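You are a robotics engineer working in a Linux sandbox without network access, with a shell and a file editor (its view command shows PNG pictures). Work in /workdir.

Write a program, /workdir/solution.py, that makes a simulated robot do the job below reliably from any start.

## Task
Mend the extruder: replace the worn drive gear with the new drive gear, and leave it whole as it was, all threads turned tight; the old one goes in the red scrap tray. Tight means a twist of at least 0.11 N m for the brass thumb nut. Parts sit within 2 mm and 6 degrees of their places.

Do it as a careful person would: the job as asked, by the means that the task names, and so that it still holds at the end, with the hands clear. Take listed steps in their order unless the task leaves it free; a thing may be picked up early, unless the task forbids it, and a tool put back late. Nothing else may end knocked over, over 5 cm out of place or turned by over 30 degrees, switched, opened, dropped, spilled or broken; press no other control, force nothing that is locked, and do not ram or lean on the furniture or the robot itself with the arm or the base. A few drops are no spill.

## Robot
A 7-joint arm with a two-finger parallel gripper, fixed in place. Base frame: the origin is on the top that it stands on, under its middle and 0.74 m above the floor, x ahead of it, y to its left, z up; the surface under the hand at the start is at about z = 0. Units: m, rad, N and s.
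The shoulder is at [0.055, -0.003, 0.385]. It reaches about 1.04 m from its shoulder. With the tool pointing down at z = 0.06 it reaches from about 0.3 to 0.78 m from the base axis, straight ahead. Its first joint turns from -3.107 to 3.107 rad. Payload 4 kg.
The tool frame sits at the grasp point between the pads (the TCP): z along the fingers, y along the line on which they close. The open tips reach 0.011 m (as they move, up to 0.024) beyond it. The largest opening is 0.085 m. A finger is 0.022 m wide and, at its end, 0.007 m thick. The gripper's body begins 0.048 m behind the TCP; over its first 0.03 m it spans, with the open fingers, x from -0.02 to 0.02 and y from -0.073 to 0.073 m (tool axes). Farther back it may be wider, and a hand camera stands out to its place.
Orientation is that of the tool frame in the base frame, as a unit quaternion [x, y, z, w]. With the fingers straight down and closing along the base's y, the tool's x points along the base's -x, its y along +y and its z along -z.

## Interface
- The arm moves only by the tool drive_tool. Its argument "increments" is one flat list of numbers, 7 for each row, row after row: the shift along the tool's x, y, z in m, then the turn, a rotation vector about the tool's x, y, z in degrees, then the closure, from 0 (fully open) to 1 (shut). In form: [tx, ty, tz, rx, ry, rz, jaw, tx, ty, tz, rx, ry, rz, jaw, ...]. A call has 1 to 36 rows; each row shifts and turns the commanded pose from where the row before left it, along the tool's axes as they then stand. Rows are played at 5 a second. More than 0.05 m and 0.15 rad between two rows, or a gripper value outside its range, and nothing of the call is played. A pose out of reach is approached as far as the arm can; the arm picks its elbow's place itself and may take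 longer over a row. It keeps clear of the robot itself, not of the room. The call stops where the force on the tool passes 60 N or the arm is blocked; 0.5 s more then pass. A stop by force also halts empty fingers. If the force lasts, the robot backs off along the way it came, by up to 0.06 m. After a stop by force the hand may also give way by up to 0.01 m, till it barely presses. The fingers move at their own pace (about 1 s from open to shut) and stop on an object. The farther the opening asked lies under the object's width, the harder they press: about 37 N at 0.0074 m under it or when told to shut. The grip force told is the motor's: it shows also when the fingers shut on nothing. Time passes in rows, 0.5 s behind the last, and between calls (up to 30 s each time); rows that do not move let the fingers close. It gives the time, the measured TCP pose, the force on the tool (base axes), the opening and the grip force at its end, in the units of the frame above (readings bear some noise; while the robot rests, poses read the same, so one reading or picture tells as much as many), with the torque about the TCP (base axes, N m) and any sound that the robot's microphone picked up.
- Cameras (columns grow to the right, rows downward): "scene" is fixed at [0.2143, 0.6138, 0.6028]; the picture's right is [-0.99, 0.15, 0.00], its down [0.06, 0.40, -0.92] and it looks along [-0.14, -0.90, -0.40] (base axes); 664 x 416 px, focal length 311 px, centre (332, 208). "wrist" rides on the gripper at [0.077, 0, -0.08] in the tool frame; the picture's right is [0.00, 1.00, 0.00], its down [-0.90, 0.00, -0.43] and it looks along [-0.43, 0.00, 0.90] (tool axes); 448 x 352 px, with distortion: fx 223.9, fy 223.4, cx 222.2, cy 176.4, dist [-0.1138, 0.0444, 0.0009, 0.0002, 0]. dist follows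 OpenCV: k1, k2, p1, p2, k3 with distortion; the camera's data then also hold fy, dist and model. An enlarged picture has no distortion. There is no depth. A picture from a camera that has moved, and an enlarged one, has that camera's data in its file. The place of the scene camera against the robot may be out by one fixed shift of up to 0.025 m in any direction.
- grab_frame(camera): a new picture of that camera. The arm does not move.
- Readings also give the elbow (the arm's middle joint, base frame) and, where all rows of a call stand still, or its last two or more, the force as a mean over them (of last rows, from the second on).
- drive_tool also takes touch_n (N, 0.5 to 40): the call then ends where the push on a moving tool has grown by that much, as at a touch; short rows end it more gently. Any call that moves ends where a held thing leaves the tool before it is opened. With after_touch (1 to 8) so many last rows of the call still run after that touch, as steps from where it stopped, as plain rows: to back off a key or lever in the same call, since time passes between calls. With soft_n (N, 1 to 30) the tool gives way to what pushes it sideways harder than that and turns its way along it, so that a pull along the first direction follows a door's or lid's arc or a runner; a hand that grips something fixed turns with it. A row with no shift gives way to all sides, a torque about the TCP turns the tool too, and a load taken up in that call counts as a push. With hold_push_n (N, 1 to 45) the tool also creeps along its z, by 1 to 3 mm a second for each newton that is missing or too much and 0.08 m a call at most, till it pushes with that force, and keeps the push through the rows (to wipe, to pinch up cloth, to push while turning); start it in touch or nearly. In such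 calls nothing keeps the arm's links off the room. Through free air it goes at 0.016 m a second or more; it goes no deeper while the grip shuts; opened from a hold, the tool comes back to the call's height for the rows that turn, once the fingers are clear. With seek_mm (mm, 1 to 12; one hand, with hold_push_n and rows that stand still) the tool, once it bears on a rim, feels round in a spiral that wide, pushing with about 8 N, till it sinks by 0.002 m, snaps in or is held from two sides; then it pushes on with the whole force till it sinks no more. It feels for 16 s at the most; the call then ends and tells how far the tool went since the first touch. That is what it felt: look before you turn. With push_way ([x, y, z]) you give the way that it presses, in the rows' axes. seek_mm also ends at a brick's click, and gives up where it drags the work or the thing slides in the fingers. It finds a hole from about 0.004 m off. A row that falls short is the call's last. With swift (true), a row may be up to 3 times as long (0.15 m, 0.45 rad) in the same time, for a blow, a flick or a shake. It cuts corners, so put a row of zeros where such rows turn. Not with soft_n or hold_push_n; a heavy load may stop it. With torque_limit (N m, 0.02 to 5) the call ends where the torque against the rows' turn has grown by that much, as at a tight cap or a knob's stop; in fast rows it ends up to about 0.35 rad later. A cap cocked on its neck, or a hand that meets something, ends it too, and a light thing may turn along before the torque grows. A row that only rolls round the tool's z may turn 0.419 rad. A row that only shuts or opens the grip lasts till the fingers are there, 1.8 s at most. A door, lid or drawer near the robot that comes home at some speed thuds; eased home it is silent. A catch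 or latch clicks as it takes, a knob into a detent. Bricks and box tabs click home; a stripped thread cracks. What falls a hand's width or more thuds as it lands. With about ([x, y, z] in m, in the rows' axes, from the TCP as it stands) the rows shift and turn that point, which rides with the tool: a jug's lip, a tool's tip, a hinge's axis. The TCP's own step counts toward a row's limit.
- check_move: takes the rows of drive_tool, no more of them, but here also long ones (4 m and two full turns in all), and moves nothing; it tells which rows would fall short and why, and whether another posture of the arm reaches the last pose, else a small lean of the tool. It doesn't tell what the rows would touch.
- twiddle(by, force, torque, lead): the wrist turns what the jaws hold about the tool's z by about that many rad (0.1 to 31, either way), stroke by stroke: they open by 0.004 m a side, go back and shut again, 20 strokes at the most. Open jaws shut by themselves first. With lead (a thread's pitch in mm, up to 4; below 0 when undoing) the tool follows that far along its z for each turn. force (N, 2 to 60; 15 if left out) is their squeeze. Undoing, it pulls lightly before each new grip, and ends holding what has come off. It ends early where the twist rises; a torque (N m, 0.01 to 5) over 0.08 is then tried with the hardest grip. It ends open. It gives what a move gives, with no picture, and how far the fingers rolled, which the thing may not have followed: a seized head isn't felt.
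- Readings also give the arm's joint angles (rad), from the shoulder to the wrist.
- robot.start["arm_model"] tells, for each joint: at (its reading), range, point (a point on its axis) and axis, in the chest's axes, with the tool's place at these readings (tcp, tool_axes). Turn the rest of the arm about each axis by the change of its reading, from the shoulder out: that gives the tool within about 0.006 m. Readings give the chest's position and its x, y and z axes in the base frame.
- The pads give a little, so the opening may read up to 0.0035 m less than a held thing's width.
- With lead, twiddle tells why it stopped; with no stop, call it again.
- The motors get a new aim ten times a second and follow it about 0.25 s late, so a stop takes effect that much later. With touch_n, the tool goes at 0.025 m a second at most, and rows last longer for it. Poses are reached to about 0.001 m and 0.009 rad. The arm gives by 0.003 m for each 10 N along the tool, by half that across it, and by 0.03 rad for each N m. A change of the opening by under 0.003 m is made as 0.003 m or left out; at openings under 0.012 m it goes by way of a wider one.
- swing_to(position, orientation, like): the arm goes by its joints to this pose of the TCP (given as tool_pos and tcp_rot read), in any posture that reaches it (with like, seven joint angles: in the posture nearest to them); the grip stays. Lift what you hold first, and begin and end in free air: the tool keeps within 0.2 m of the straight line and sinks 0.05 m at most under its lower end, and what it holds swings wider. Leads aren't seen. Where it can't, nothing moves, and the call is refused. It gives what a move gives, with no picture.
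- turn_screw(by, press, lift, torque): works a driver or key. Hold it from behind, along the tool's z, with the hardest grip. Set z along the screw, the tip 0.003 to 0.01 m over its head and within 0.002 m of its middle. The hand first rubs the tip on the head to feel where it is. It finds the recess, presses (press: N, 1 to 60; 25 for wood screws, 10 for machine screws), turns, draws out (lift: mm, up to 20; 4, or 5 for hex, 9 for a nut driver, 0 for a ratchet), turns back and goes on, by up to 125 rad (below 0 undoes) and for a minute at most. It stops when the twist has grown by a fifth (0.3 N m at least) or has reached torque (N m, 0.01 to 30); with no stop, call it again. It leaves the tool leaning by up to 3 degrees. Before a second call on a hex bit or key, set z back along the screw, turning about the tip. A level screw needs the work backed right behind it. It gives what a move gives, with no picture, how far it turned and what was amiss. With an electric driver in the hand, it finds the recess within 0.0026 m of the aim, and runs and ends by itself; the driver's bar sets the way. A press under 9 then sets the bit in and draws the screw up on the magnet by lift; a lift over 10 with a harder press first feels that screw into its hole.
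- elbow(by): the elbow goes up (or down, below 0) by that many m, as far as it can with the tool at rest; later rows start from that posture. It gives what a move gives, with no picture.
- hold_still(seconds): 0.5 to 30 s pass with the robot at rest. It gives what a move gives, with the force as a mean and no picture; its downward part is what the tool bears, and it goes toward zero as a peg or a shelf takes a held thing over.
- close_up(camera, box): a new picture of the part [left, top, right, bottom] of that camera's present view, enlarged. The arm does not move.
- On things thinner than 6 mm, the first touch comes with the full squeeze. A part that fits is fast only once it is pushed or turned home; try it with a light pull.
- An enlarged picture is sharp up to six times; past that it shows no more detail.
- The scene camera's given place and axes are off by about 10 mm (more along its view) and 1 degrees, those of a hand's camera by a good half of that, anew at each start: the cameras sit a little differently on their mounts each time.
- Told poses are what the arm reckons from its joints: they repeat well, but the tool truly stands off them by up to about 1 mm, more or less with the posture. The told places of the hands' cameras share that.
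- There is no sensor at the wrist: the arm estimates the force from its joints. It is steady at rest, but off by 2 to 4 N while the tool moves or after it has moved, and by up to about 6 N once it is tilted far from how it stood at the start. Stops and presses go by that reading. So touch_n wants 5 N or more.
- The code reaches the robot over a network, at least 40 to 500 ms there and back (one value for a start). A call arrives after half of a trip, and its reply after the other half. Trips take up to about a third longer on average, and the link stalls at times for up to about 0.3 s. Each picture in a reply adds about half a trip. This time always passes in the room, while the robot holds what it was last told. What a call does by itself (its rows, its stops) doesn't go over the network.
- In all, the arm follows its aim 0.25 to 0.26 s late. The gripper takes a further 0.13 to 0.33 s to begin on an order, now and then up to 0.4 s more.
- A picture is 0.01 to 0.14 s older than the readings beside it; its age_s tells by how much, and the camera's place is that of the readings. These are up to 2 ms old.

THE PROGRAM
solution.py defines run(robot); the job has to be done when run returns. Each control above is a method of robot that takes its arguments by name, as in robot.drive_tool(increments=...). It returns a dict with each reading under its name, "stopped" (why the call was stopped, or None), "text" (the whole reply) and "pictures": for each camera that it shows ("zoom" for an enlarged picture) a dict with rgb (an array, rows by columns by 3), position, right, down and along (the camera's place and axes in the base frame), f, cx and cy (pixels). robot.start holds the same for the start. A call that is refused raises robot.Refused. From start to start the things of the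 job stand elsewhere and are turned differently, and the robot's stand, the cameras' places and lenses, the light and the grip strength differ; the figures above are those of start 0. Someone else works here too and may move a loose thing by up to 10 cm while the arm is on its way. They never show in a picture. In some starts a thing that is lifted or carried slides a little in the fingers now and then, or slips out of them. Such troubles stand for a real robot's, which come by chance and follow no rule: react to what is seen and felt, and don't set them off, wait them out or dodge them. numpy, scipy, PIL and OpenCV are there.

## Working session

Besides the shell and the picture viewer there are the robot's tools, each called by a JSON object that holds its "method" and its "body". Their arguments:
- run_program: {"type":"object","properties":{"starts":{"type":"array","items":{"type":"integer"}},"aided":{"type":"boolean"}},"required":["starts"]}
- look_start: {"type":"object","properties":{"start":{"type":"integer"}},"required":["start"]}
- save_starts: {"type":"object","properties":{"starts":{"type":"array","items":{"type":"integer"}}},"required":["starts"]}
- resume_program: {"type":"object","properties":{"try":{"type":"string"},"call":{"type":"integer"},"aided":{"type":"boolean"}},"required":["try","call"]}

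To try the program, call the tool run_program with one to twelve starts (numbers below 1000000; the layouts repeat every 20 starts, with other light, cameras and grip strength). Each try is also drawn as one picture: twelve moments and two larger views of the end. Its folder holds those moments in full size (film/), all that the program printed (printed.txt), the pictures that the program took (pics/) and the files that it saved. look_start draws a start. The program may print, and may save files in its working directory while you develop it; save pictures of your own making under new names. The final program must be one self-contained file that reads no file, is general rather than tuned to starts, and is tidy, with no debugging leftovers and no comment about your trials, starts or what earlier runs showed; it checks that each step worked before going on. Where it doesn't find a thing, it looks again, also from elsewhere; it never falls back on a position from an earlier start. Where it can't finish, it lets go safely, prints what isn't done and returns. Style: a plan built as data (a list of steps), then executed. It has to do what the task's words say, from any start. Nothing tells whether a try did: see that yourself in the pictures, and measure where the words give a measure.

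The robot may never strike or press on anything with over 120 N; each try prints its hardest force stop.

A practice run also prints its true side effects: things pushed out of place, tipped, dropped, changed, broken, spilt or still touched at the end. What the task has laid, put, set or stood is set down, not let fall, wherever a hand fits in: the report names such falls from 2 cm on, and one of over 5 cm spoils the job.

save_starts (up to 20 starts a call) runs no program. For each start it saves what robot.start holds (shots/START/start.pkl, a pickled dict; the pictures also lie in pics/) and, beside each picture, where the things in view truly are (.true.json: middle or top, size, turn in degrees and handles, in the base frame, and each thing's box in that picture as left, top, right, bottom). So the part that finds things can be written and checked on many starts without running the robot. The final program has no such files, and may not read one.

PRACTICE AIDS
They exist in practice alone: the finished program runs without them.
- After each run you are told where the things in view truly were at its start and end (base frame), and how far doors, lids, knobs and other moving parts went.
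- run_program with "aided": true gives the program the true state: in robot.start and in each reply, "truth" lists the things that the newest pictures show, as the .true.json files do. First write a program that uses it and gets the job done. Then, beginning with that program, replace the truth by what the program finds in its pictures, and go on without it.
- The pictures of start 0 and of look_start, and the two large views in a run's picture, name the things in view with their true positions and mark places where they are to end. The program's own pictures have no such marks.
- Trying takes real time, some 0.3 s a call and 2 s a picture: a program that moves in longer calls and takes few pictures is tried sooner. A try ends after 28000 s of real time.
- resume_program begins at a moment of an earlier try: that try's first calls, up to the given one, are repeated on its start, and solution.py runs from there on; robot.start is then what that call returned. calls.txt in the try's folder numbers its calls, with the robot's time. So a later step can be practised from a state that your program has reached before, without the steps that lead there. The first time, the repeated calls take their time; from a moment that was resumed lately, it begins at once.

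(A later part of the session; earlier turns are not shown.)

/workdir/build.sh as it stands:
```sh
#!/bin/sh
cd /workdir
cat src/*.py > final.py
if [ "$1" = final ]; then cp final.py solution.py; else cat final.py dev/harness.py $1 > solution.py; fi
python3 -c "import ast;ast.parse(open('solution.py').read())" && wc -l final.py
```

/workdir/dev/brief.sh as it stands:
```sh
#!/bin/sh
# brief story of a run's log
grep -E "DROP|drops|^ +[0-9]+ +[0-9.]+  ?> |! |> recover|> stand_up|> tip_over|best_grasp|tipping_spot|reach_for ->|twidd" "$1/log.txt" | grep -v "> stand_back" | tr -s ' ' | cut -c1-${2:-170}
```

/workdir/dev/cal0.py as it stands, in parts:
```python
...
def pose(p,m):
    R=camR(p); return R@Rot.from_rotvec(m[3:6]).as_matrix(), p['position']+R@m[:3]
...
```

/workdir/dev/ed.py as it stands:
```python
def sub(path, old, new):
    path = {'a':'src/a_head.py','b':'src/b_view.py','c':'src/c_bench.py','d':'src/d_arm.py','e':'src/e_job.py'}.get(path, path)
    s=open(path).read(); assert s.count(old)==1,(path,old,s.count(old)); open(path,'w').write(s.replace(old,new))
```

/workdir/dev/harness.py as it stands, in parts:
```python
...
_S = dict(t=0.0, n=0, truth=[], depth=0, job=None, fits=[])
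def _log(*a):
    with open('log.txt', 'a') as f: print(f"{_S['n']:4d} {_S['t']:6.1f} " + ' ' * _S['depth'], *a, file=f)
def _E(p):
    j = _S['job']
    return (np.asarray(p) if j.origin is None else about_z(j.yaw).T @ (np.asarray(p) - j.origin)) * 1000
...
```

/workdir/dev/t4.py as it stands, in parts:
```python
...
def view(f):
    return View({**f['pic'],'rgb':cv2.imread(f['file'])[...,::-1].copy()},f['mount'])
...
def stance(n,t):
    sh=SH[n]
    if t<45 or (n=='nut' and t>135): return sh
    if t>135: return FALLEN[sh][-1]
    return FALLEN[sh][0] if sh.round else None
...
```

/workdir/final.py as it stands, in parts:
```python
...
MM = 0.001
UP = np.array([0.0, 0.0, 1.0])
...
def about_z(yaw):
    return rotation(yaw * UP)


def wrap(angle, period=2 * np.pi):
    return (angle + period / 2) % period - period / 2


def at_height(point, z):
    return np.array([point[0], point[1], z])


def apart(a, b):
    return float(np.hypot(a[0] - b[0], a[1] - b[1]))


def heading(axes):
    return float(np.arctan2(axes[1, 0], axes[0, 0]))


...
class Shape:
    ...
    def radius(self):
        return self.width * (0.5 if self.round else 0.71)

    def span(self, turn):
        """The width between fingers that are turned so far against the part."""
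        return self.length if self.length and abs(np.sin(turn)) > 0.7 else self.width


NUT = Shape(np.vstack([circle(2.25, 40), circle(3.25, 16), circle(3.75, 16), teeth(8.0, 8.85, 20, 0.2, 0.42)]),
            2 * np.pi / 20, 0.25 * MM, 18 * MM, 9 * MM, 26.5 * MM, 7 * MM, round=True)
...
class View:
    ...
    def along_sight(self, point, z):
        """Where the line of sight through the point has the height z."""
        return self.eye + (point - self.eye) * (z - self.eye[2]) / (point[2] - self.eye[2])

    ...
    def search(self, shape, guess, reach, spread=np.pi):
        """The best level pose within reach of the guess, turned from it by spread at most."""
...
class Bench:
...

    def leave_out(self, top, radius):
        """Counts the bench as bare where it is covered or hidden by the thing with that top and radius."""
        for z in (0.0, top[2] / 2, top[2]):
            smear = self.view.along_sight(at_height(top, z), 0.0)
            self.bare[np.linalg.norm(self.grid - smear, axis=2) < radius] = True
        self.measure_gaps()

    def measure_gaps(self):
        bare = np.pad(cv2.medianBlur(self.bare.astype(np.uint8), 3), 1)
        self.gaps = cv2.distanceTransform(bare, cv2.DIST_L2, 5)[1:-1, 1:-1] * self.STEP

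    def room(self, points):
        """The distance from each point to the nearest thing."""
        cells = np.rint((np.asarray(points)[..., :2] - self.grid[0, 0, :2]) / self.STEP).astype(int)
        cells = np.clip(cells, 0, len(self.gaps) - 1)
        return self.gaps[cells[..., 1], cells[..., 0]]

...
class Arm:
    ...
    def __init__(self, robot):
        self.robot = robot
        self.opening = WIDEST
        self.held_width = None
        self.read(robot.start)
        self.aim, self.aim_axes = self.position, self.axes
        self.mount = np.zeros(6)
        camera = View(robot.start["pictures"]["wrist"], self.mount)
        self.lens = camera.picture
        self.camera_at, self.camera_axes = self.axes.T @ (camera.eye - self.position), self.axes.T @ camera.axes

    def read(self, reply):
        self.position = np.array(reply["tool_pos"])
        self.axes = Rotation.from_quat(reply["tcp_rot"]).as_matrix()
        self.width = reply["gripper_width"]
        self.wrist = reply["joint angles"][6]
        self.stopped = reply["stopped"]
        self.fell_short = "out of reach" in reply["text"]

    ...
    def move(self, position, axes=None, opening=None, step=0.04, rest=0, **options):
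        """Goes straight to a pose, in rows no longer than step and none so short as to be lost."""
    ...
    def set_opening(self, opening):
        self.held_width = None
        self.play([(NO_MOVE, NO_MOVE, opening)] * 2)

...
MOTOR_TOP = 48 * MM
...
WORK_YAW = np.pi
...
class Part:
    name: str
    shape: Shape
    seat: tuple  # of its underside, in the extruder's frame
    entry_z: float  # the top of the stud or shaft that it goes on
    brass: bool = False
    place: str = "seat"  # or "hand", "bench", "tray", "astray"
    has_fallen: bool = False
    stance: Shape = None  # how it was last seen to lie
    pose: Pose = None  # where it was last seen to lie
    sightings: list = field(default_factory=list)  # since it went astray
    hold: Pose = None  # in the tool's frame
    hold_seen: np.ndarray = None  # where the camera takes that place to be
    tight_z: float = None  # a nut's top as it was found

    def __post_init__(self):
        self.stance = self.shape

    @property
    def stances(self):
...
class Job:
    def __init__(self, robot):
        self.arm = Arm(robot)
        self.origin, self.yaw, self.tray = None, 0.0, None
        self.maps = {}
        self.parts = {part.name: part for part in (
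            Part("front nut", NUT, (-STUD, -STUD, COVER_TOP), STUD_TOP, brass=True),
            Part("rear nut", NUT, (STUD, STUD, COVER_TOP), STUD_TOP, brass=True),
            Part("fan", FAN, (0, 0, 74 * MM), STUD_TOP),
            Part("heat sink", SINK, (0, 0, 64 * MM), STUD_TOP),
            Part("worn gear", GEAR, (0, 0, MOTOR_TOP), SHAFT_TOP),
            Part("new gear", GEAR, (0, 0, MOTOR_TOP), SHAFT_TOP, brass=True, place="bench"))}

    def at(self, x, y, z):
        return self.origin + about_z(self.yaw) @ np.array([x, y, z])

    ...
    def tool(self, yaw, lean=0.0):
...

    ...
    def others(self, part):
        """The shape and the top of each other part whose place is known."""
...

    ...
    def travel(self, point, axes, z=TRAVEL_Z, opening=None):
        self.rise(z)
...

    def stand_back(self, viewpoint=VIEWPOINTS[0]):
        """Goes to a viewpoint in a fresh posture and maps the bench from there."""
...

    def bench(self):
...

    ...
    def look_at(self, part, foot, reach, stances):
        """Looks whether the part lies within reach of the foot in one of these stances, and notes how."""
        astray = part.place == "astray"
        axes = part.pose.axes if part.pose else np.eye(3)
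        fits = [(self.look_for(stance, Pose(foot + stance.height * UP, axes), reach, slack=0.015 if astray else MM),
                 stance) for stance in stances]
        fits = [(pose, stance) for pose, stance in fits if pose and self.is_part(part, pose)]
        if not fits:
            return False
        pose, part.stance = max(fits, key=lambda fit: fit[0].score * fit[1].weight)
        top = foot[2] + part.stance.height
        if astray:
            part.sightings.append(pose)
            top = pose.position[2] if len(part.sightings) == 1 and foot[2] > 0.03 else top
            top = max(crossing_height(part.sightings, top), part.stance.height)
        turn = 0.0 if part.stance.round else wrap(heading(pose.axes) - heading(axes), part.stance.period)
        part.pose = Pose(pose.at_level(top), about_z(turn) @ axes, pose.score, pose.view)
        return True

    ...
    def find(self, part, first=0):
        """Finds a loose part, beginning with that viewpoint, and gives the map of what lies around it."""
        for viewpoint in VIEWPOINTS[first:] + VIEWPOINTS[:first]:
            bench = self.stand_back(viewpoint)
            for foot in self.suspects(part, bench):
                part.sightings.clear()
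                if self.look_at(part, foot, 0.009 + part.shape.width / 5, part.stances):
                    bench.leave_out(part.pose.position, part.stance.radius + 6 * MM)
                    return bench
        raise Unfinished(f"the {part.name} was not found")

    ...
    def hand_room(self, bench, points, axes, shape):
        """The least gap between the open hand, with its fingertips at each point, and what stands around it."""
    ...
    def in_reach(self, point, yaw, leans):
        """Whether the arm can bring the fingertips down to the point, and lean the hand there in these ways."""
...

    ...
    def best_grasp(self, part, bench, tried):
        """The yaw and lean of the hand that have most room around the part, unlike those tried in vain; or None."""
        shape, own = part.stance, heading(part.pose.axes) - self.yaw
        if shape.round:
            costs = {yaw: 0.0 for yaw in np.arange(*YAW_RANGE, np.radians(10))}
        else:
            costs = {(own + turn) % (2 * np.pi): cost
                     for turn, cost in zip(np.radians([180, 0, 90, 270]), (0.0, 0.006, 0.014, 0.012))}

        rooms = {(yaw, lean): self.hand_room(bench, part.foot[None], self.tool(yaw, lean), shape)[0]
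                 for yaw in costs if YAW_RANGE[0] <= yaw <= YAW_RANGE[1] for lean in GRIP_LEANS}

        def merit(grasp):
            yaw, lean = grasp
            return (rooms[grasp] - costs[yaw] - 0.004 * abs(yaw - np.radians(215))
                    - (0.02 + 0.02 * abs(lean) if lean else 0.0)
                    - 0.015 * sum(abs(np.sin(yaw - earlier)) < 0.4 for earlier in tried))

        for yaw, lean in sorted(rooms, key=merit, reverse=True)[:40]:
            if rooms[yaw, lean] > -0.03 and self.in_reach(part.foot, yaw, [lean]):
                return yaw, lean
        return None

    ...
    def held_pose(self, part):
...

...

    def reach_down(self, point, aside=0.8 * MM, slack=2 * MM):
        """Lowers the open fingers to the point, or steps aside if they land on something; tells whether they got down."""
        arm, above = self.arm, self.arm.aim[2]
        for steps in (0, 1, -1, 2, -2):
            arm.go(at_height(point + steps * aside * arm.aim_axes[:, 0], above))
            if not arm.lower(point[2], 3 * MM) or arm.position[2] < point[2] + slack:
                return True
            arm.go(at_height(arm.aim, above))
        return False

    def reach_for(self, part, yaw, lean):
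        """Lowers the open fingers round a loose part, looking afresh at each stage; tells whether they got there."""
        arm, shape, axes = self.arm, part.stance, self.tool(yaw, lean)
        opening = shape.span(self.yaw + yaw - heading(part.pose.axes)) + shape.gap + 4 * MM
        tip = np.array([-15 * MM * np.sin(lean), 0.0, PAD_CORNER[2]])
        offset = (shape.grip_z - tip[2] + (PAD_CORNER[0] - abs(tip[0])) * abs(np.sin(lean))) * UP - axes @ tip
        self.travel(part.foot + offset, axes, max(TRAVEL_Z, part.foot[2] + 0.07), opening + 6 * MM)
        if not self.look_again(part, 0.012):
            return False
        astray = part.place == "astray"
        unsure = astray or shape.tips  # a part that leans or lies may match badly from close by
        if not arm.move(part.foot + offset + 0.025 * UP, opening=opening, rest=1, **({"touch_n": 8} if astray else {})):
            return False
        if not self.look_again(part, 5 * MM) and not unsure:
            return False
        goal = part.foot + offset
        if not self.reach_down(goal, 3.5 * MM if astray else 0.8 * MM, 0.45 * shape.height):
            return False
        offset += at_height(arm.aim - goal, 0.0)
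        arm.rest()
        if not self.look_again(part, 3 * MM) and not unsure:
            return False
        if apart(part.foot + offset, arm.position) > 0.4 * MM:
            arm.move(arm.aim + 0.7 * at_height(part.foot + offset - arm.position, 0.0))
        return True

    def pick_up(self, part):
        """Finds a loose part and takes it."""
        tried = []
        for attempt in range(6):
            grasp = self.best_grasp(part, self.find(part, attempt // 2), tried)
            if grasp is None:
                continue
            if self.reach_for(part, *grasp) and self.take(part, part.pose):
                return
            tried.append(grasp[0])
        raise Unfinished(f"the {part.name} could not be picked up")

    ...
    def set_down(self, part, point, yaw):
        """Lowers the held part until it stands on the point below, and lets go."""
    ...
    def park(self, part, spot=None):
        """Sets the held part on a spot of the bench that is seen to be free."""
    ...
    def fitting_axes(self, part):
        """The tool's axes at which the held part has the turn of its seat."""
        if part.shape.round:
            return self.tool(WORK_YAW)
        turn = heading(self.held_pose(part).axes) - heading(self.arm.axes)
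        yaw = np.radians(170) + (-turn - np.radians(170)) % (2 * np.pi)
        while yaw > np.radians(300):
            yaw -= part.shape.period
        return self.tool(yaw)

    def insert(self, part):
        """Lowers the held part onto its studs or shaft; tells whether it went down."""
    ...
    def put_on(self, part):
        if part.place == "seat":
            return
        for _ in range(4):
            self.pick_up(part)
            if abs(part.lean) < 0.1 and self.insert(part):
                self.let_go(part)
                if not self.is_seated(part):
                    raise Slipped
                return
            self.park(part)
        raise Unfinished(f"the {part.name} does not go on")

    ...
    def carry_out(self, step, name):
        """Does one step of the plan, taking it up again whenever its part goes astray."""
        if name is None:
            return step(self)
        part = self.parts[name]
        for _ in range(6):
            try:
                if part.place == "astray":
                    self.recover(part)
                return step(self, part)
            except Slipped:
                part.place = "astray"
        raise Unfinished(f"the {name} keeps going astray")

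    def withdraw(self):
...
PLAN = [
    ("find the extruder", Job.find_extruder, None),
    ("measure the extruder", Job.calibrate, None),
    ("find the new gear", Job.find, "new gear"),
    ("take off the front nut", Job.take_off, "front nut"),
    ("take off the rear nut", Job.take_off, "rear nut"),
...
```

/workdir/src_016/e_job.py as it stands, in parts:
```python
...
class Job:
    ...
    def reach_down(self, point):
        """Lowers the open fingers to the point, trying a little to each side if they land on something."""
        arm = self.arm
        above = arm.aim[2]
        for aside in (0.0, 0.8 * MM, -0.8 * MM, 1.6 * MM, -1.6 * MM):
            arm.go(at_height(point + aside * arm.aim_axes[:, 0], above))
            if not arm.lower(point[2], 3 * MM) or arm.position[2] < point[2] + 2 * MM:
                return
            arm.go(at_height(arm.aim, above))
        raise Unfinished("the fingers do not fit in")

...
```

```bash
cd /workdir && awk '$1>=212 && $1<=262' runs/019_start27/log.txt | grep -v -E "stand_back|~swing|in_reach|> find|= find" | cut -c1-285 | tr -s ' ' | sed -n '1,90p'
```

```text
 212 393.7 search SINK <[108.8 -59.5 10. ] 45.6 s1.03>
 212 393.7 = look_at(heat sink, [107.9 -59.1 0. ], 0.012, (SINK)) -> True 
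 212 393.7 now SINK <[108.5 -59.8 11. ] 45.6 s1.03> true sink [108.9 -58.8 11. ] yaw 45 tilt 0
 213 397.1 ~drive 4 p=[109.2 -60.1 49.3] y=225.3 F=[-1.5, -1.8, 0.7] Tz=-0.07 w=56.4 g=0.0 j3=0.00 
 214 397.1 search SINK <[109.1 -64. 8.8] 7.4 s0.16>
 214 397.1 = look_at(heat sink, [108.5 -59.8 0. ], 0.005, (SINK)) -> False 
 214 397.1 = reach_for -> False 
 215 399.1 ~drive 5 p=[108.5 -59.7 139.7] y=225.3 F=[-1.5, -0.9, -1.1] Tz=-0.04 w=56.4 g=0.0 j3=0.00 
 216 400.5 ~drive 4 p=[ -0.1 -90. 219.6] y=214.9 F=[-1.3, 0.0, 0.1] Tz=-0.04 w=85.3 g=0.1 j3=0.08 
 218 401.2 frame new(0,0,62) sink(39,-78,11) fan(-107,-18,10) nut(18,-109,9) nut(-37,-102,9) worn(-141,-110,18) tray(-140,-110,20)
 218 401.2 = suspects(heat sink, .) -> ([108.5 -59.8 0. ],[ 38.1 -77.1 0. ],[108.8 -59.4 0. ],[ 40.1 -84.9 0. ],[22.4 1.5 0. ],[ 228.5 -120.3 0. ]) 
 219 401.2 search SINK <[ 94.2 -61.2 7.3] -33.4 s0.17>
 219 401.2 = look_at(heat sink, [108.5 -59.8 0. ], 0.017, (SINK)) -> False 
 220 401.2 search SINK <[ 39.6 -77.5 9.2] 31.9 s1.12>
 220 401.2 = look_at(heat sink, [ 38.1 -77.1 0. ], 0.017, (SINK)) -> True 
 220 401.2 now SINK <[ 39. -77.9 11. ] 31.9 s1.12> true sink [ 38.9 -77.8 11. ] yaw 32 tilt 0
 221 401.2 = best_grasp(heat sink, ., (3.936)) -> (5.268,0) 
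 221 401.2 > reach_for(heat sink, 5.268, 0)
 222 410.4 ~drive 12 p=[ 39. -77.6 139.3] y=302.1 F=[-1.2, 1.5, 1.4] Tz=-0.04 w=62.4 g=0.0 j3=-0.31 
 223 410.4 search SINK <[ 38.7 -78.1 10.3] 31.6 s1.14>
 223 410.4 = look_at(heat sink, [ 39. -77.9 0. ], 0.012, (SINK)) -> True 
 223 410.4 now SINK <[ 38.9 -78.4 11. ] 31.6 s1.14> true sink [ 38.9 -77.8 11. ] yaw 32 tilt 0
 224 413.6 ~drive 4 p=[ 38.9 -78.5 49.2] y=302.0 F=[-1.9, 0.0, 0.3] Tz=-0.1 w=56.4 g=0.0 j3=-0.24 
 225 413.6 search SINK <[ 38.9 -78.2 10.1] 31.6 s1.01>
 225 413.6 = look_at(heat sink, [ 38.9 -78.4 0. ], 0.005, (SINK)) -> True 
 225 413.6 now SINK <[ 39.2 -78.7 11. ] 31.6 s1.01> true sink [ 38.9 -77.8 11. ] yaw 32 tilt 0
 225 413.6 > reach_down([ 39.2 -78.7 24.5], 0.0008, 0.00495)
 226 414.9 ~drive 1 p=[ 38.9 -78.5 49.1] y=302.0 F=[-1.9, -0.2, 0.2] Tz=-0.11 w=56.4 g=0.1 j3=-0.24 
 227 417.6 ~drive 9 ['touch_n'] p=[ 38.4 -78.4 28.6] y=302.0 F=[-1.7, -0.5, -0.2] Tz=-0.06 w=56.4 g=0.0 j3=-0.22 ['stopped in row 9: the force on the tool changed by as much a']
 227 417.6 = reach_down -> True 
 228 418.6 ~drive 2 p=[ 38.9 -79.1 28.4] y=301.8 F=[-1.2, -0.6, 1.5] Tz=-0.12 w=56.4 g=0.3 j3=-0.23 
 229 418.6 search SINK <[ 39.1 -78.1 10.3] 31.6 s1.06>
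 229 418.6 = look_at(heat sink, [ 39.2 -78.7 0. ], 0.003, (SINK)) -> True 
 229 418.6 now SINK <[ 39.4 -78.6 11. ] 31.6 s1.06> true sink [ 38.9 -77.8 11. ] yaw 32 tilt 0
 230 419.6 ~drive 1 p=[ 38.9 -79.1 28.4] y=302.0 F=[-1.1, -0.5, 1.4] Tz=-0.13 w=56.4 g=0.5 j3=-0.23 
 230 419.6 = reach_for -> True 
 231 421.0 ~drive 2 p=[ 38.8 -80. 34.9] y=301.8 F=[-2.7, -0.9, 4.1] Tz=-0.17 w=0.0 g=0.0 j3=-0.23 ['stops so far: 1, the hardest at 60 N', 'stopped in row 1: the force on the tool passed its limit at 60 N (the readings are from after the stop); the commanded pose is now the me
 232 422.7 ~drive 2 p=[ 38.2 -79.4 34. ] y=301.8 F=[-1.2, 0.2, 0.1] Tz=-0.11 w=52.8 g=0.0 j3=-0.23 ['stops so far: 1, the hardest at 60 N']
 232 422.7 = take(heat sink, <[ 39.4 -78.6 11. ] 31.6 s1.06>) -> False 
 232 422.7 hold [ 1.1 0. 13.1] lean -0.0 <[ 38.7 -80.4 20.9] 122.2 s0.00> true sink [ 38.9 -77.8 11. ] yaw 32 tilt 0
 233 424.5 ~drive 6 p=[ 38.3 -79.8 139.4] y=301.8 F=[-1.9, 0.0, 0.5] Tz=-0.01 w=52.8 g=0.0 j3=-0.33 ['stops so far: 1, the hardest at 60 N']
 234 425.9 ~drive 4 p=[ 40.1 -99.6 239.4] y=269.9 F=[-1.8, -1.0, -0.6] Tz=-0.1 w=85.3 g=0.1 j3=-0.23 ['stops so far: 1, the hardest at 60 N']
 236 427.5 frame new(0,0,62) sink(46,-73,11) fan(-107,-18,10) nut(15,-113,9) nut(-37,-102,9) worn(-141,-110,18) tray(-140,-110,20)
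 236 427.5 = suspects(heat sink, .) -> ([ 39.4 -78.6 0. ],[ 51.8 -77.8 0. ]) 
 237 427.5 search SINK <[ 45.9 -73. 10.6] 32.2 s1.08>
 237 427.5 = look_at(heat sink, [ 39.4 -78.6 0. ], 0.017, (SINK)) -> True 
 237 427.5 now SINK <[ 45.9 -73.1 11. ] 32.2 s1.08> true sink [ 45.9 -72.8 11. ] yaw 32 tilt 0
 238 427.5 = best_grasp(heat sink, ., (3.936,5.268)) -> (5.274,0) 
 238 427.5 > reach_for(heat sink, 5.274, 0)
 239 432.7 ~drive 6 p=[ 46. -72.5 139.9] y=302.1 F=[-2.0, -1.1, 0.6] Tz=-0.19 w=62.4 g=0.0 j3=-0.06 ['stops so far: 1, the hardest at 60 N']
 240 432.7 search SINK <[ 45.7 -73.3 10.6] 32.1 s1.16>
 240 432.7 = look_at(heat sink, [ 45.9 -73.1 0. ], 0.012, (SINK)) -> True 
 240 432.7 now SINK <[ 45.8 -73.4 11. ] 32.1 s1.16> true sink [ 45.9 -72.8 11. ] yaw 32 tilt 0
 241 435.8 ~drive 4 p=[ 46. -73.4 49.1] y=302.0 F=[-1.1, 0.9, 1.1] Tz=-0.26 w=56.4 g=0.1 j3=-0.03 ['stops so far: 1, the hardest at 60 N']
 242 435.8 search SINK <[ 46. -73.4 10.3] 32.1 s1.05>
 242 435.8 = look_at(heat sink, [ 45.8 -73.4 0. ], 0.005, (SINK)) -> True 
 242 435.8 now SINK <[ 46.2 -73.7 11. ] 32.1 s1.05> true sink [ 45.9 -72.8 11. ] yaw 32 tilt 0
 242 435.8 > reach_down([ 46.2 -73.7 24.5], 0.0008, 0.00495)
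 243 437.0 ~drive 1 p=[ 45.8 -73.5 49.6] y=302.0 F=[-1.2, 0.9, 1.2] Tz=-0.25 w=56.4 g=0.1 j3=-0.03 ['stops so far: 1, the hardest at 60 N']
 244 439.3 ~drive 9 ['touch_n'] p=[ 46.1 -74.1 24.1] y=302.0 F=[-1.2, -0.1, 2.9] Tz=0.03 w=56.4 g=0.0 j3=-0.03 ['stops so far: 1, the hardest at 60 N']
 244 439.3 = reach_down -> True 
 245 440.2 ~drive 2 p=[ 46.3 -73.9 24. ] y=302.0 F=[-1.3, -0.1, 2.9] Tz=0.03 w=56.4 g=0.0 j3=-0.03 ['stops so far: 1, the hardest at 60 N']
 246 440.2 search SINK <[ 45.8 -73.1 10.1] 32.1 s1.05>
 246 440.2 = look_at(heat sink, [ 46.2 -73.7 0. ], 0.003, (SINK)) -> True 
 246 440.2 now SINK <[ 46.2 -73.8 11. ] 32.1 s1.05> true sink [ 45.9 -72.8 11. ] yaw 32 tilt 0
 246 440.2 = reach_for -> True 
 247 442.6 ~drive 2 p=[ 46.2 -73.9 24.1] y=302.0 F=[-1.4, -0.1, 3.1] Tz=0.03 w=40.0 g=35.5 j3=-0.03 ['stops so far: 1, the hardest at 60 N']
 248 442.6 search SINK <[ 45.1 -72.6 9.4] 32.1 s0.90>
 248 442.6 = take(heat sink, <[ 46.2 -73.8 11. ] 32.1 s1.05>) -> True 
 248 442.6 hold [-0.4 0.2 13.1] lean 0.1 <[ 45.8 -73.7 11. ] 32.1 s0.00> true sink [ 45.9 -72.8 11. ] yaw 32 tilt 0
 248 442.6 hold [-0.4 0.2 13.1] lean 0.1 <[ 45.8 -73.7 11. ] 32.1 s0.00> true sink [ 45.9 -72.8 11. ] yaw 32 tilt 0
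 248 442.6 > insert(heat sink)
 249 444.6 ~drive 6 p=[ 46.2 -73.4 140.3] y=302.0 F=[-1.7, -1.2, -2.2] Tz=-0.13 w=40.0 g=35.5 j3=-0.04 ['stops so far: 1, the hardest at 60 N']
 250 446.4 ~drive 6 p=[ 0.4 -0.4 139.9] y=269.9 F=[-3.2, 1.8, -0.5] Tz=-0.22 w=40.0 g=35.7 j3=0.08 ['stops so far: 1, the hardest at 60 N']
 251 447.6 ~drive 3 p=[ 0.7 -1. 128.2] y=270.0 F=[-1.9, -0.2, 0.5] Tz=-0.08 w=40.0 g=36.4 j3=0.08 ['stops so far: 1, the hardest at 60 N']
 252 447.6 search SINK <[ 0.6 1.1 113.4] 0.1 s0.99>
 252 447.6 = check_grip(heat sink) -> None 
 252 447.6 hold [-0.6 0.2 13. ] lean 0.1 <[ 0.5 -0.5 115.2] 0.1 s0.00> true sink [ 0.9 0.2 115. ] yaw -0 tilt 0
 253 448.8 ~drive 2 p=[ 0.4 -1.1 122.7] y=270.0 F=[-2.7, -1.4, 0.2] Tz=-0.03 w=40.0 g=36.0 j3=0.07 ['stops so far: 1, the hardest at 60 N']
 254 453.4 ~drive 20 ['touch_n'] p=[-0.1 -0.6 87.8] y=270.0 F=[-0.9, 0.2, 1.7] Tz=-0.09 w=40.0 g=35.9 j3=0.06 ['stops so far: 1, the hardest at 60 N', 'stopped in row 20: the force on the tool changed by as much ']
 254 453.4 = insert -> True 
 255 454.8 ~drive 2 p=[-0.1 -0.6 87.8] y=270.0 F=[-0.7, 0.2, 1.4] Tz=-0.08 w=52.0 g=0.0 j3=0.06 ['stops so far: 1, the hardest at 60 N']
 255 454.8 > is_seated(heat sink)
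 256 455.9 ~drive 3 p=[ 0.3 -0.7 140.4] y=270.0 F=[-1.9, 0.0, -1.6] Tz=-0.19 w=52.0 g=0.1 j3=0.07 ['stops so far: 1, the hardest at 60 N']
 257 459.1 ~drive 13 p=[ 0.2 -0.4 139.5] y=180.0 F=[-1.2, 0.6, -0.4] Tz=-0.09 w=60.0 g=0.0 j3=0.48 ['stops so far: 1, the hardest at 60 N']
 258 459.1 search SINK <[ 0.3 0.4 73.3] 0.2 s1.22>
 258 459.1 = on_seat(heat sink, 0.002) -> <[ 0. 0.4 73.8] 0.2 s1.22> true sink [-0.1 0.2 75. ] yaw -0 tilt 0
 258 459.1 = is_seated -> True 
 258 459.1 > put_on(fan)
 258 459.1 > pick_up(fan)
```

```bash
cd /workdir && cat > dev/moves.py <<'EOF'
import re,glob,sys,numpy as np
for f in sorted(glob.glob('runs/01[3-9]*/log.txt')+glob.glob('runs/02*/log.txt')):
    last={}; out=[]; L=open(f).read().split('\n'); busy=set(); cal=False
    for l in L:
        if 'mount' in l: cal=True
        if not cal: continue
        m=re.search(r'= take\((.*?),.*True',l) or re.search(r'> (?:set_down|tip_over|recover)\((.*?)[,)]',l)
        if m: last={}
        if ' frame ' in l:
            now={}
            for n,x,y,z in re.findall(r'(\w+)\((-?\d+),(-?\d+),(-?\d+)',l): now.setdefault(n,[]).append((int(x),int(y),int(z)))
            for n in now:
                if n in last and len(now[n])==len(last[n]):
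                    for p in now[n]:
                        d=min(np.hypot(p[0]-q[0],p[1]-q[1]) for q in last[n])
                        if d>8 and p[2]<25:
                            q=max(last[n],key=lambda q:min(np.hypot(r[0]-q[0],r[1]-q[1]) for r in now[n]))
                            near=sorted((round(np.hypot(p[0]-r[0],p[1]-r[1])),k) for k in now for r in now[k] if r!=p)[:2]
                            out.append(f'{l.split()[0]} {n} {q[:2]}->{p[:2]} d={np.hypot(p[0]-q[0],p[1]-q[1]):.0f} near {near}')
            last.update(now)
    if out: print(f.split('/')[1],out)
EOF
python3 dev/moves.py; grep -c "reach_for -> False" runs/019*/log.txt
```

```text
013_start10 ["186 new (-19, -102)->(53, -47) d=91 near [(51, 'nut'), (104, 'sink')]"]
016_start13 ["292 fan (97, -150)->(117, -78) d=75 near [(72, 'nut'), (139, 'new')]"]
016_start14 ["188 new (108, -75)->(70, 1) d=85 near [(108, 'nut'), (139, 'nut')]"]
019_start20 ["212 fan (83, -150)->(181, -136) d=99 near [(149, 'nut'), (201, 'nut')]"]
019_start22 ["185 sink (-60, -162)->(25, -167) d=85 near [(73, 'nut'), (123, 'nut')]"]
019_start24 ["238 nut (30, -108)->(6, -172) d=68 near [(70, 'nut'), (159, 'tray')]"]
019_start27 ["218 sink (109, -59)->(39, -78) d=73 near [(37, 'nut'), (80, 'nut')]", "236 sink (39, -78)->(46, -73) d=9 near [(51, 'nut'), (86, 'new')]"]
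019_start29 ["289 nut (11, -133)->(79, -127) d=68 near [(150, 'fan'), (151, 'new')]"]
runs/019_start20/log.txt:1
runs/019_start21/log.txt:0
runs/019_start22/log.txt:1
runs/019_start23/log.txt:0
runs/019_start24/log.txt:1
runs/019_start25/log.txt:0
runs/019_start26/log.txt:0
runs/019_start27/log.txt:1
runs/019_start28/log.txt:0
runs/019_start29/log.txt:1
runs/019_start30/log.txt:0
runs/019_start31/log.txt:0
```

```bash
cd /workdir && for a in "019_start20 212 fan" "016_start13 292 fan" "019_start22 185 sink" "019_start24 238 nut" "019_start29 289 nut" "016_start14 188 new" "013_start10 186 new"; do set -- $a; echo "== $a"; awk -v n=$2 '$1>=n-9 && $1<=n+5' runs/$1/log.txt | grep -oE "true $3 \[[^]]*\] yaw [-0-9]*" | uniq | tr -s ' '; done
```

```text
== 019_start20 212 fan
true fan [ 83. -150.2 10. ] yaw 0
true fan [ 181. -136.2 10. ] yaw 0
== 016_start13 292 fan
true fan [ 97.4 -150.3 10. ] yaw 0
true fan [117. -78.2 10. ] yaw -1
== 019_start22 185 sink
true sink [ -59.8 -162.1 11. ] yaw -0
true sink [ 25.2 -167.2 11. ] yaw 1
== 019_start24 238 nut
true nut [ 29.8 -108.1 9. ] yaw 162
true nut [ 6. -172.2 9. ] yaw 166
== 019_start29 289 nut
true nut [ 10.7 -132.7 9. ] yaw 159
true nut [ 78.6 -127.2 9. ] yaw 167
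== 016_start14 188 new
true new [107.9 -75.2 14. ] yaw -33
true new [70.4 0.6 14. ] yaw -26
== 013_start10 186 new
true new [ -19.1 -101.9 14. ] yaw -7
true new [ 52.9 -47. 14. ] yaw -11
```

```bash
cd /workdir && cat > /tmp/p3.py <<'EOF'
from ed import sub
sub('c', '''    def leave_out(self, top, radius):
        """Counts the bench as bare where it is covered or hidden by the thing with that top and radius."""
        for z in (0.0, top[2] / 2, top[2]):
            smear = self.view.along_sight(at_height(top, z), 0.0)
            self.bare[np.linalg.norm(self.grid - smear, axis=2) < radius] = True
        self.measure_gaps()

    def measure_gaps(self):
        bare = np.pad(cv2.medianBlur(self.bare.astype(np.uint8), 3), 1)
        self.gaps = cv2.distanceTransform(bare, cv2.DIST_L2, 5)[1:-1, 1:-1] * self.STEP
''', '''    def mark(self, top, radius, bare):
        """Counts the bench as bare, or as taken, where the thing with that top and radius covers or hides it."""
        for z in (0.0, top[2] / 2, top[2]):
            smear = self.view.along_sight(at_height(top, z), 0.0)
            self.bare[np.linalg.norm(self.grid - smear, axis=2) < radius] = bare
        self.measure_gaps()

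    def measure_gaps(self):
        bare = np.pad(cv2.medianBlur(self.bare.astype(np.uint8), 3), 1)
        self.gaps = cv2.distanceTransform(bare, cv2.DIST_L2, 5)[1:-1, 1:-1] * self.STEP
''')
sub('e', '''                    bench.leave_out(part.pose.position, part.stance.radius + 6 * MM)
''', '''                    bench.mark(part.pose.position, part.stance.radius + 6 * MM, bare=True)
                    for shape, top in self.others(part):
                        if top[2] < MOTOR_TOP:
                            bench.mark(top, shape.width / 2, bare=False)
''')
sub('e', '''    pose: Pose = None  # where it was last seen to lie
''', '''    pose: Pose = None  # where it was last seen to lie
    lost_yaw: float = 0.0  # how it was turned when it went astray
''')
sub('e', '''        axes = part.pose.axes if part.pose else np.eye(3)
''', '''        axes = part.pose.axes if part.pose else about_z(part.lost_yaw)
''')
sub('e', '''            except Slipped:
                part.place = "astray"
''', '''            except Slipped:
                part.lost_yaw = heading(self.held_pose(part).axes) if part.place == "hand" else self.yaw
                part.place = "astray"
''')
sub('e', '''zip(np.radians([180, 0, 90, 270]), (0.0, 0.006, 0.014, 0.012))}''', '''zip(np.radians([180, 270, 0, 90]), (0.0, 0.005, 0.018, 0.02))}''')
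sub('e', '''        """The tool's axes at which the held part has the turn of its seat."""
        if part.shape.round:
            return self.tool(WORK_YAW)
        turn = heading(self.held_pose(part).axes) - heading(self.arm.axes)
        yaw = np.radians(170) + (-turn - np.radians(170)) % (2 * np.pi)
        while yaw > np.radians(300):
            yaw -= part.shape.period
        return self.tool(yaw)
''', '''        """The tool's axes at which the held part has the turn of its seat, or else half a turn more."""
        if part.shape.round:
            return self.tool(WORK_YAW)
        yaw = heading(self.arm.axes) - heading(self.held_pose(part).axes)
        return self.tool(np.radians(225) + wrap(yaw - np.radians(225), np.pi))
''')
sub('e', '''    def reach_down(self, point, aside=0.8 * MM, slack=2 * MM):''', '''    def reach_down(self, point, aside=0.8 * MM):''')
sub('e', '''arm.position[2] < point[2] + slack:
                return True''', '''arm.position[2] < point[2] + 2 * MM:
                return True''')
sub('e', '''        opening = shape.span(self.yaw + yaw - heading(part.pose.axes)) + shape.gap + 4 * MM
''', '''        span = shape.span(self.yaw + yaw - heading(part.pose.axes))
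        opening = span + shape.gap + 4 * MM
''')
sub('e', '''        astray = part.place == "astray"
        unsure = astray or shape.tips  # a part that leans or lies may match badly from close by
        if not arm.move(part.foot + offset + 0.025 * UP, opening=opening, rest=1, **({"touch_n": 8} if astray else {})):
            return False
''', '''        unsure = part.place == "astray" or shape.tips  # a part that leans or lies may match badly from close by
        if not arm.move(part.foot + offset + 0.025 * UP, opening=opening, rest=1, touch_n=8):
            return False
''')
sub('e', '''        if not self.reach_down(goal, 3.5 * MM if astray else 0.8 * MM, 0.45 * shape.height):
            return False
''', '''        if not self.reach_down(goal, 4 * MM):
            arm.set_opening(span + 4 * MM)
            if not self.reach_down(goal, 4 * MM):
                return False
''')
sub('e', '''            grasp = self.best_grasp(part, self.find(part, attempt // 2), tried)
''', '''            bench = self.find(part, attempt // 2)
            grasp = self.best_grasp(part, bench, [yaw for foot, yaw in tried if apart(foot, part.foot) < 0.02])
''')
sub('e', '''            tried.append(grasp[0])
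''', '''            tried.append((part.foot, grasp[0]))
''')
sub('e', '''            if abs(part.lean) < 0.1 and self.insert(part):''', '''            if abs(part.lean) < 0.1 and abs(part.hold.position[0]) < part.shape.width / 6 and self.insert(part):''')
EOF
PYTHONPATH=$PYTHONPATH:dev python3 /tmp/p3.py && cat > dev/crowd.py <<'EOF'
# dev only: parks the fan and the heat sink close to the extruder and stands nuts and gear next to them
import random
_free = Job.free_spot
def _free2(job, part, bench):
    rnd = _S['rnd']
    if part.place == 'seat' and not part.shape.round:
        for _ in range(400):
            a = np.radians(rnd.uniform(165, 375)); d = rnd.uniform(0.078, 0.092); p = job.at(d * np.cos(a), d * np.sin(a), 0)
            yaw = a + np.radians(rnd.uniform(-30, 30))
            if np.radians(170) < yaw < np.radians(330) and bench.room(p) > 0.03 and job.hand_room(bench, p[None], job.tool(yaw), part.shape)[0] > -0.004 and job.in_reach(p, yaw, [0.0]):
                _log('TIGHT', _E(p), np.degrees(yaw)); return p, yaw
    if part.place == 'seat' and part.shape is NUT:
        for _ in range(400):
            p = job.at(rnd.uniform(-0.06, 0.1), rnd.uniform(-0.18, -0.14), 0)
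            if bench.room(p) > 0.028 and job.hand_room(bench, p[None], job.tool(np.pi), part.shape)[0] > 0: return p, np.pi
    return _free(job, part, bench)
Job.free_spot = _free2
def _crowd(job):
    rnd = _S['rnd']
    for a, b in (('front nut', 'fan'), ('rear nut', 'heat sink')):
        nut, part = job.parts[a], job.parts[b]
        job.find(part); job.pick_up(nut); bench = job.stand_back()
        sides = [heading(part.pose.axes) + k * np.pi / 2 for k in range(4)]
        radial = np.arctan2(*(part.foot - job.origin)[1::-1])
        sides = [s for s in sides if abs(np.cos(s - radial)) < 0.7]
        for _ in range(200):
            s = rnd.choice(sides) + np.radians(rnd.uniform(-25, 25)); p = part.foot + rnd.uniform(0.036, 0.039) * about_z(s)[:, 0]
            yaw = np.radians(150) + (s - job.yaw - np.radians(150)) % np.pi
            b2 = job.hand_room(bench, p[None], job.tool(yaw), NUT)[0]
            if bench.room(p + 0.006 * about_z(s)[:, 0]) > 0.008 and b2 > -0.008 and job.in_reach(p, yaw, [0.0]):
                _log('CROWD', a, b, _E(p), _E(part.foot)); job.travel(p, job.tool(yaw)); job.set_down(nut, p, yaw); break
        else: job.park(nut)
PLAN.insert(8, ('crowd', _crowd, None))
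_run2 = run
def run(robot):
    _S['rnd'] = random.Random(int(np.asarray(robot.start['pictures']['wrist']['rgb']).sum()))
    _run2(robot)
EOF
sed -i 's/DROP|drops|/DROP|drops|TIGHT|CROWD|/' dev/brief.sh; ./build.sh dev/crowd.py; awk 'length>120' final.py | wc -l
```

```text
1335 final.py
4
```

{"method": "run_program", "body": {"starts": [32,33,34,35,36,37,38,39], "aided": true}}

```text
start 32: the program ran to its end; ended at 936 s after 462 calls; force stops 0; side effects: none; picture: runs/020_start32/film.png
truly, at the start (base frame, m): new drive gear middle [0.239, -0.305, 0.007], turned 124.0 degrees; extruder heat sink middle [0.282, -0.43, 0.069], turned 90.0 degrees; extruder fan middle [0.282, -0.43, 0.079], turned 90.0 degrees; brass thumb nut middle [0.298, -0.446, 0.089], turned 90.0 degrees; brass thumb nut middle [0.266, -0.414, 0.089], turned 90.0 degrees; red scrap tray top [0.392, -0.57, 0.004], turned 90.0 degrees; red scrap tray middle [0.392, -0.57, 0.01], turned 90.0 degrees
truly, at the end (base frame, m): extruder heat sink middle [0.282, -0.43, 0.069], turned 90.0 degrees; extruder fan middle [0.282, -0.43, 0.08], turned -90.0 degrees; brass thumb nut middle [0.298, -0.446, 0.089], turned 175.0 degrees; brass thumb nut middle [0.266, -0.414, 0.089], turned -161.0 degrees; worn drive gear middle [0.392, -0.572, 0.011], turned 90.0 degrees; red scrap tray top [0.392, -0.57, 0.004], turned 90.0 degrees; red scrap tray middle [0.392, -0.57, 0.01], turned 90.0 degrees; nozzle case middle [0.377, -0.725, 0.025], turned 90.0 degrees; nozzle wire case middle [0.442, -0.75, 0.031], turned 90.0 degrees; leaflet middle [-0.009, -0.408, 0.133], turned 71.0 degrees
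The extruder is mended.

start 33: the program ran to its end; ended at 401 s after 202 calls; force stops 0; side effects: none; picture: runs/020_start33/film.png
truly, at the start (base frame, m): new drive gear middle [0.419, 0.347, 0.007], turned -160.0 degrees; extruder heat sink middle [0.43, 0.282, 0.069], turned -180.0 degrees; extruder fan middle [0.43, 0.282, 0.079], turned -180.0 degrees; brass thumb nut middle [0.446, 0.298, 0.089], turned -180.0 degrees; brass thumb nut middle [0.414, 0.266, 0.089], turned -180.0 degrees; red scrap tray top [0.57, 0.392, 0.004], turned 180.0 degrees; leaflet middle [0.364, 0.073, 0.133], turned -167.0 degrees; red scrap tray middle [0.57, 0.392, 0.01], turned 180.0 degrees; nozzle case middle [0.725, 0.377, 0.025], turned 180.0 degrees
truly, at the end (base frame, m): new drive gear middle [0.419, 0.347, 0.007], turned -160.0 degrees; extruder heat sink middle [0.418, 0.421, 0.006], turned -180.0 degrees; extruder fan middle [0.483, 0.348, 0.005], turned -127.0 degrees; brass thumb nut middle [0.33, 0.305, 0.009], turned 15.0 degrees; brass thumb nut middle [0.484, 0.432, 0.005], turned -21.0 degrees; worn drive gear middle [0.57, 0.392, 0.011], turned -180.0 degrees; red scrap tray top [0.57, 0.392, 0.004], turned -180.0 degrees; red scrap tray middle [0.57, 0.392, 0.01], turned -180.0 degrees; leaflet middle [0.364, 0.073, 0.133], turned -167.0 degrees; nozzle case middle [0.725, 0.377, 0.025], turned 180.0 degrees; nozzle wire case middle [0.75, 0.442, 0.031], turned 180.0 degrees; bed spray bottle middle [0.835, 0.417, 0.05], turned 180.0 degrees
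f.check_hold()
    ~~~~~~~~~~~~~~~^^
  File "solution.py", line 463, in check_hold
    raise Slipped
<run_path>.Slipped

start 34: the program ran to its end; ended at 933 s after 465 calls; force stops 0; side effects: none; picture: runs/020_start34/film.png
truly, at the start (base frame, m): new drive gear middle [0.322, 0.358, 0.007], turned 147.0 degrees; extruder heat sink middle [0.43, 0.282, 0.069], turned -180.0 degrees; extruder fan middle [0.43, 0.282, 0.079], turned -180.0 degrees; brass thumb nut middle [0.446, 0.298, 0.089], turned -180.0 degrees; brass thumb nut middle [0.414, 0.266, 0.089], turned -180.0 degrees; red scrap tray top [0.57, 0.392, 0.004], turned 180.0 degrees; red scrap tray middle [0.57, 0.392, 0.01], turned 180.0 degrees; leaflet middle [0.384, 0.062, 0.133], turned 160.0 degrees
truly, at the end (base frame, m): extruder heat sink middle [0.431, 0.282, 0.069], turned 0.0 degrees; extruder fan middle [0.43, 0.282, 0.08], turned 180.0 degrees; brass thumb nut middle [0.446, 0.298, 0.089], turned 90.0 degrees; brass thumb nut middle [0.414, 0.266, 0.089], turned -29.0 degrees; worn drive gear middle [0.572, 0.392, 0.011], turned 180.0 degrees; red scrap tray top [0.57, 0.392, 0.004], turned 180.0 degrees; red scrap tray middle [0.57, 0.392, 0.01], turned 180.0 degrees; leaflet middle [0.384, 0.062, 0.133], turned 160.0 degrees; nozzle case middle [0.725, 0.377, 0.025], turned 180.0 degrees; nozzle wire case middle [0.75, 0.442, 0.031], turned 180.0 degrees
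The extruder is mended.

start 35: the program ran to its end; ended at 958 s after 424 calls; force stops 0; side effects: none; picture: runs/020_start35/film.png
truly, at the start (base frame, m): new drive gear middle [0.376, -0.425, 0.007], turned 111.0 degrees; extruder heat sink middle [0.282, -0.43, 0.069], turned 90.0 degrees; extruder fan middle [0.282, -0.43, 0.079], turned 90.0 degrees; brass thumb nut middle [0.297, -0.446, 0.089], turned 90.0 degrees; brass thumb nut middle [0.266, -0.415, 0.089], turned 90.0 degrees; red scrap tray top [0.392, -0.57, 0.004], turned 90.0 degrees; leaflet middle [0.078, -0.392, 0.133], turned 89.0 degrees
truly, at the end (base frame, m): extruder heat sink middle [0.282, -0.43, 0.069], turned 90.0 degrees; extruder fan middle [0.282, -0.43, 0.08], turned -90.0 degrees; brass thumb nut middle [0.297, -0.446, 0.089], turned 175.0 degrees; brass thumb nut middle [0.266, -0.415, 0.089], turned -148.0 degrees; worn drive gear middle [0.392, -0.573, 0.011], turned 91.0 degrees; red scrap tray top [0.393, -0.572, 0.004], turned 91.0 degrees; red scrap tray middle [0.393, -0.572, 0.01], turned 91.0 degrees; leaflet middle [0.078, -0.392, 0.133], turned 89.0 degrees; nozzle case middle [0.377, -0.725, 0.025], turned 90.0 degrees; nozzle wire case middle [0.442, -0.75, 0.031], turned 90.0 degrees
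The extruder is mended.

start 36: the program ran to its end; ended at 956 s after 484 calls; force stops 0; side effects: none; picture: runs/020_start36/film.png
truly, at the start (base frame, m): new drive gear middle [0.24, 0.221, 0.007], turned -105.0 degrees; extruder heat sink middle [0.317, 0.15, 0.069], turned -135.0 degrees; extruder fan middle [0.317, 0.15, 0.079], turned -135.0 degrees; brass thumb nut middle [0.317, 0.172, 0.089], turned -135.0 degrees; brass thumb nut middle [0.317, 0.128, 0.089], turned -135.0 degrees; red scrap tray top [0.338, 0.327, 0.004], turned -135.0 degrees; leaflet middle [0.403, -0.105, 0.133], turned -116.0 degrees
truly, at the end (base frame, m): extruder heat sink middle [0.317, 0.149, 0.069], turned -135.0 degrees; extruder fan middle [0.316, 0.15, 0.08], turned -135.0 degrees; brass thumb nut middle [0.317, 0.172, 0.089], turned 85.0 degrees; brass thumb nut middle [0.317, 0.128, 0.089], turned -60.0 degrees; worn drive gear middle [0.339, 0.327, 0.011], turned -135.0 degrees; red scrap tray top [0.338, 0.327, 0.004], turned -135.0 degrees; red scrap tray middle [0.338, 0.327, 0.01], turned -135.0 degrees; nozzle case middle [0.458, 0.426, 0.025], turned -135.0 degrees; leaflet middle [0.403, -0.105, 0.133], turned -116.0 degrees; nozzle wire case middle [0.43, 0.489, 0.031], turned -135.0 degrees
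The extruder is mended.

start 37: the program ran to its end; ended at 621 s after 310 calls; force stops 0; side effects: ext sink is still touched; picture: runs/020_start37/film.png
truly, at the start (base frame, m): new drive gear middle [0.443, -0.453, 0.007], turned 64.0 degrees; extruder heat sink middle [0.282, -0.43, 0.069], turned 90.0 degrees; extruder fan middle [0.282, -0.43, 0.079], turned 90.0 degrees; brass thumb nut middle [0.297, -0.446, 0.089], turned 90.0 degrees; red scrap tray top [0.392, -0.57, 0.004], turned 90.0 degrees; red scrap tray middle [0.392, -0.57, 0.01], turned 90.0 degrees
truly, at the end (base frame, m): new drive gear middle [0.282, -0.43, 0.055], turned 34.0 degrees; extruder heat sink middle [0.288, -0.545, 0.12], turned 90.0 degrees; extruder fan middle [0.371, -0.415, 0.005], turned -175.0 degrees; brass thumb nut middle [0.366, -0.378, 0.005], turned -87.0 degrees; brass thumb nut middle [0.386, -0.475, 0.005], turned -31.0 degrees; worn drive gear middle [0.392, -0.571, 0.011], turned 90.0 degrees; red scrap tray top [0.392, -0.571, 0.004], turned 90.0 degrees; red scrap tray middle [0.392, -0.571, 0.01], turned 90.0 degrees; nozzle case middle [0.377, -0.725, 0.025], turned 90.0 degrees; nozzle wire case middle [0.442, -0.75, 0.031], turned 90.0 degrees; leaflet middle [0.0, -0.367, 0.133], turned 110.0 degrees; bed spray bottle middle [0.417, -0.835, 0.05], turned 90.0 degrees
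Stopped: there is no room for the heat sink. Not done: put on the heat sink; put on the fan; screw on the rear nut; screw on the front nut; tighten the rear nut; tighten the front nut; inspect the extruder.
The hand could not be taken clear: there is no room for the heat sink.

start 38: the program ran to its end; ended at 662 s after 357 calls; force stops 1, the hardest at 60 N; side effects: none; picture: runs/020_start38/film.png
truly, at the start (base frame, m): new drive gear middle [0.443, 0.384, 0.007], turned 164.0 degrees; extruder heat sink middle [0.43, 0.282, 0.069], turned -180.0 degrees; extruder fan middle [0.43, 0.282, 0.079], turned -180.0 degrees; brass thumb nut middle [0.446, 0.298, 0.089], turned -180.0 degrees; brass thumb nut middle [0.414, 0.266, 0.089], turned -180.0 degrees; red scrap tray top [0.57, 0.392, 0.004], turned 180.0 degrees; leaflet middle [0.396, -0.035, 0.133], turned 176.0 degrees
truly, at the end (base frame, m): extruder heat sink middle [0.43, 0.282, 0.069], turned -179.0 degrees; extruder fan middle [0.43, 0.282, 0.08], turned 180.0 degrees; brass thumb nut middle [0.462, 0.359, 0.005], turned 119.0 degrees; brass thumb nut middle [0.414, 0.266, 0.091], turned 46.0 degrees; worn drive gear middle [0.571, 0.393, 0.011], turned 180.0 degrees; red scrap tray top [0.57, 0.392, 0.004], turned 180.0 degrees; red scrap tray middle [0.57, 0.392, 0.01], turned 180.0 degrees; nozzle case middle [0.725, 0.377, 0.025], turned 180.0 degrees; nozzle wire case middle [0.75, 0.442, 0.031], turned 180.0 degrees; leaflet middle [0.396, -0.035, 0.133], turned 176.0 degrees
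Stopped: the nut's stroke was stopped (stopped in row 2: the force on the tool passed its limit at 60 N (the readings are from after the stop); the commanded pose is now the measured one). Not done: screw on the rear nut; screw on the front nut; tighten the rear nut; tighten the front nut; inspect the extruder.

start 39: the program ran to its end; ended at 1098 s after 538 calls; force stops 1, the hardest at 60 N; side effects: none; picture: runs/020_start39/film.png
truly, at the start (base frame, m): new drive gear middle [0.444, -0.434, 0.007], turned 78.0 degrees; extruder heat sink middle [0.282, -0.43, 0.069], turned 90.0 degrees; extruder fan middle [0.282, -0.43, 0.079], turned 90.0 degrees; brass thumb nut middle [0.297, -0.446, 0.089], turned 90.0 degrees; brass thumb nut middle [0.266, -0.415, 0.089], turned 90.0 degrees; red scrap tray top [0.392, -0.57, 0.004], turned 90.0 degrees
truly, at the end (base frame, m): extruder heat sink middle [0.282, -0.43, 0.069], turned 90.0 degrees; extruder fan middle [0.282, -0.43, 0.08], turned -90.0 degrees; brass thumb nut middle [0.297, -0.446, 0.089], turned -125.0 degrees; brass thumb nut middle [0.266, -0.415, 0.089], turned -151.0 degrees; worn drive gear middle [0.392, -0.571, 0.011], turned 90.0 degrees; red scrap tray top [0.392, -0.57, 0.004], turned 90.0 degrees; red scrap tray middle [0.392, -0.57, 0.01], turned 90.0 degrees; leaflet middle [0.086, -0.367, 0.133], turned 99.0 degrees
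The extruder is mended.
```

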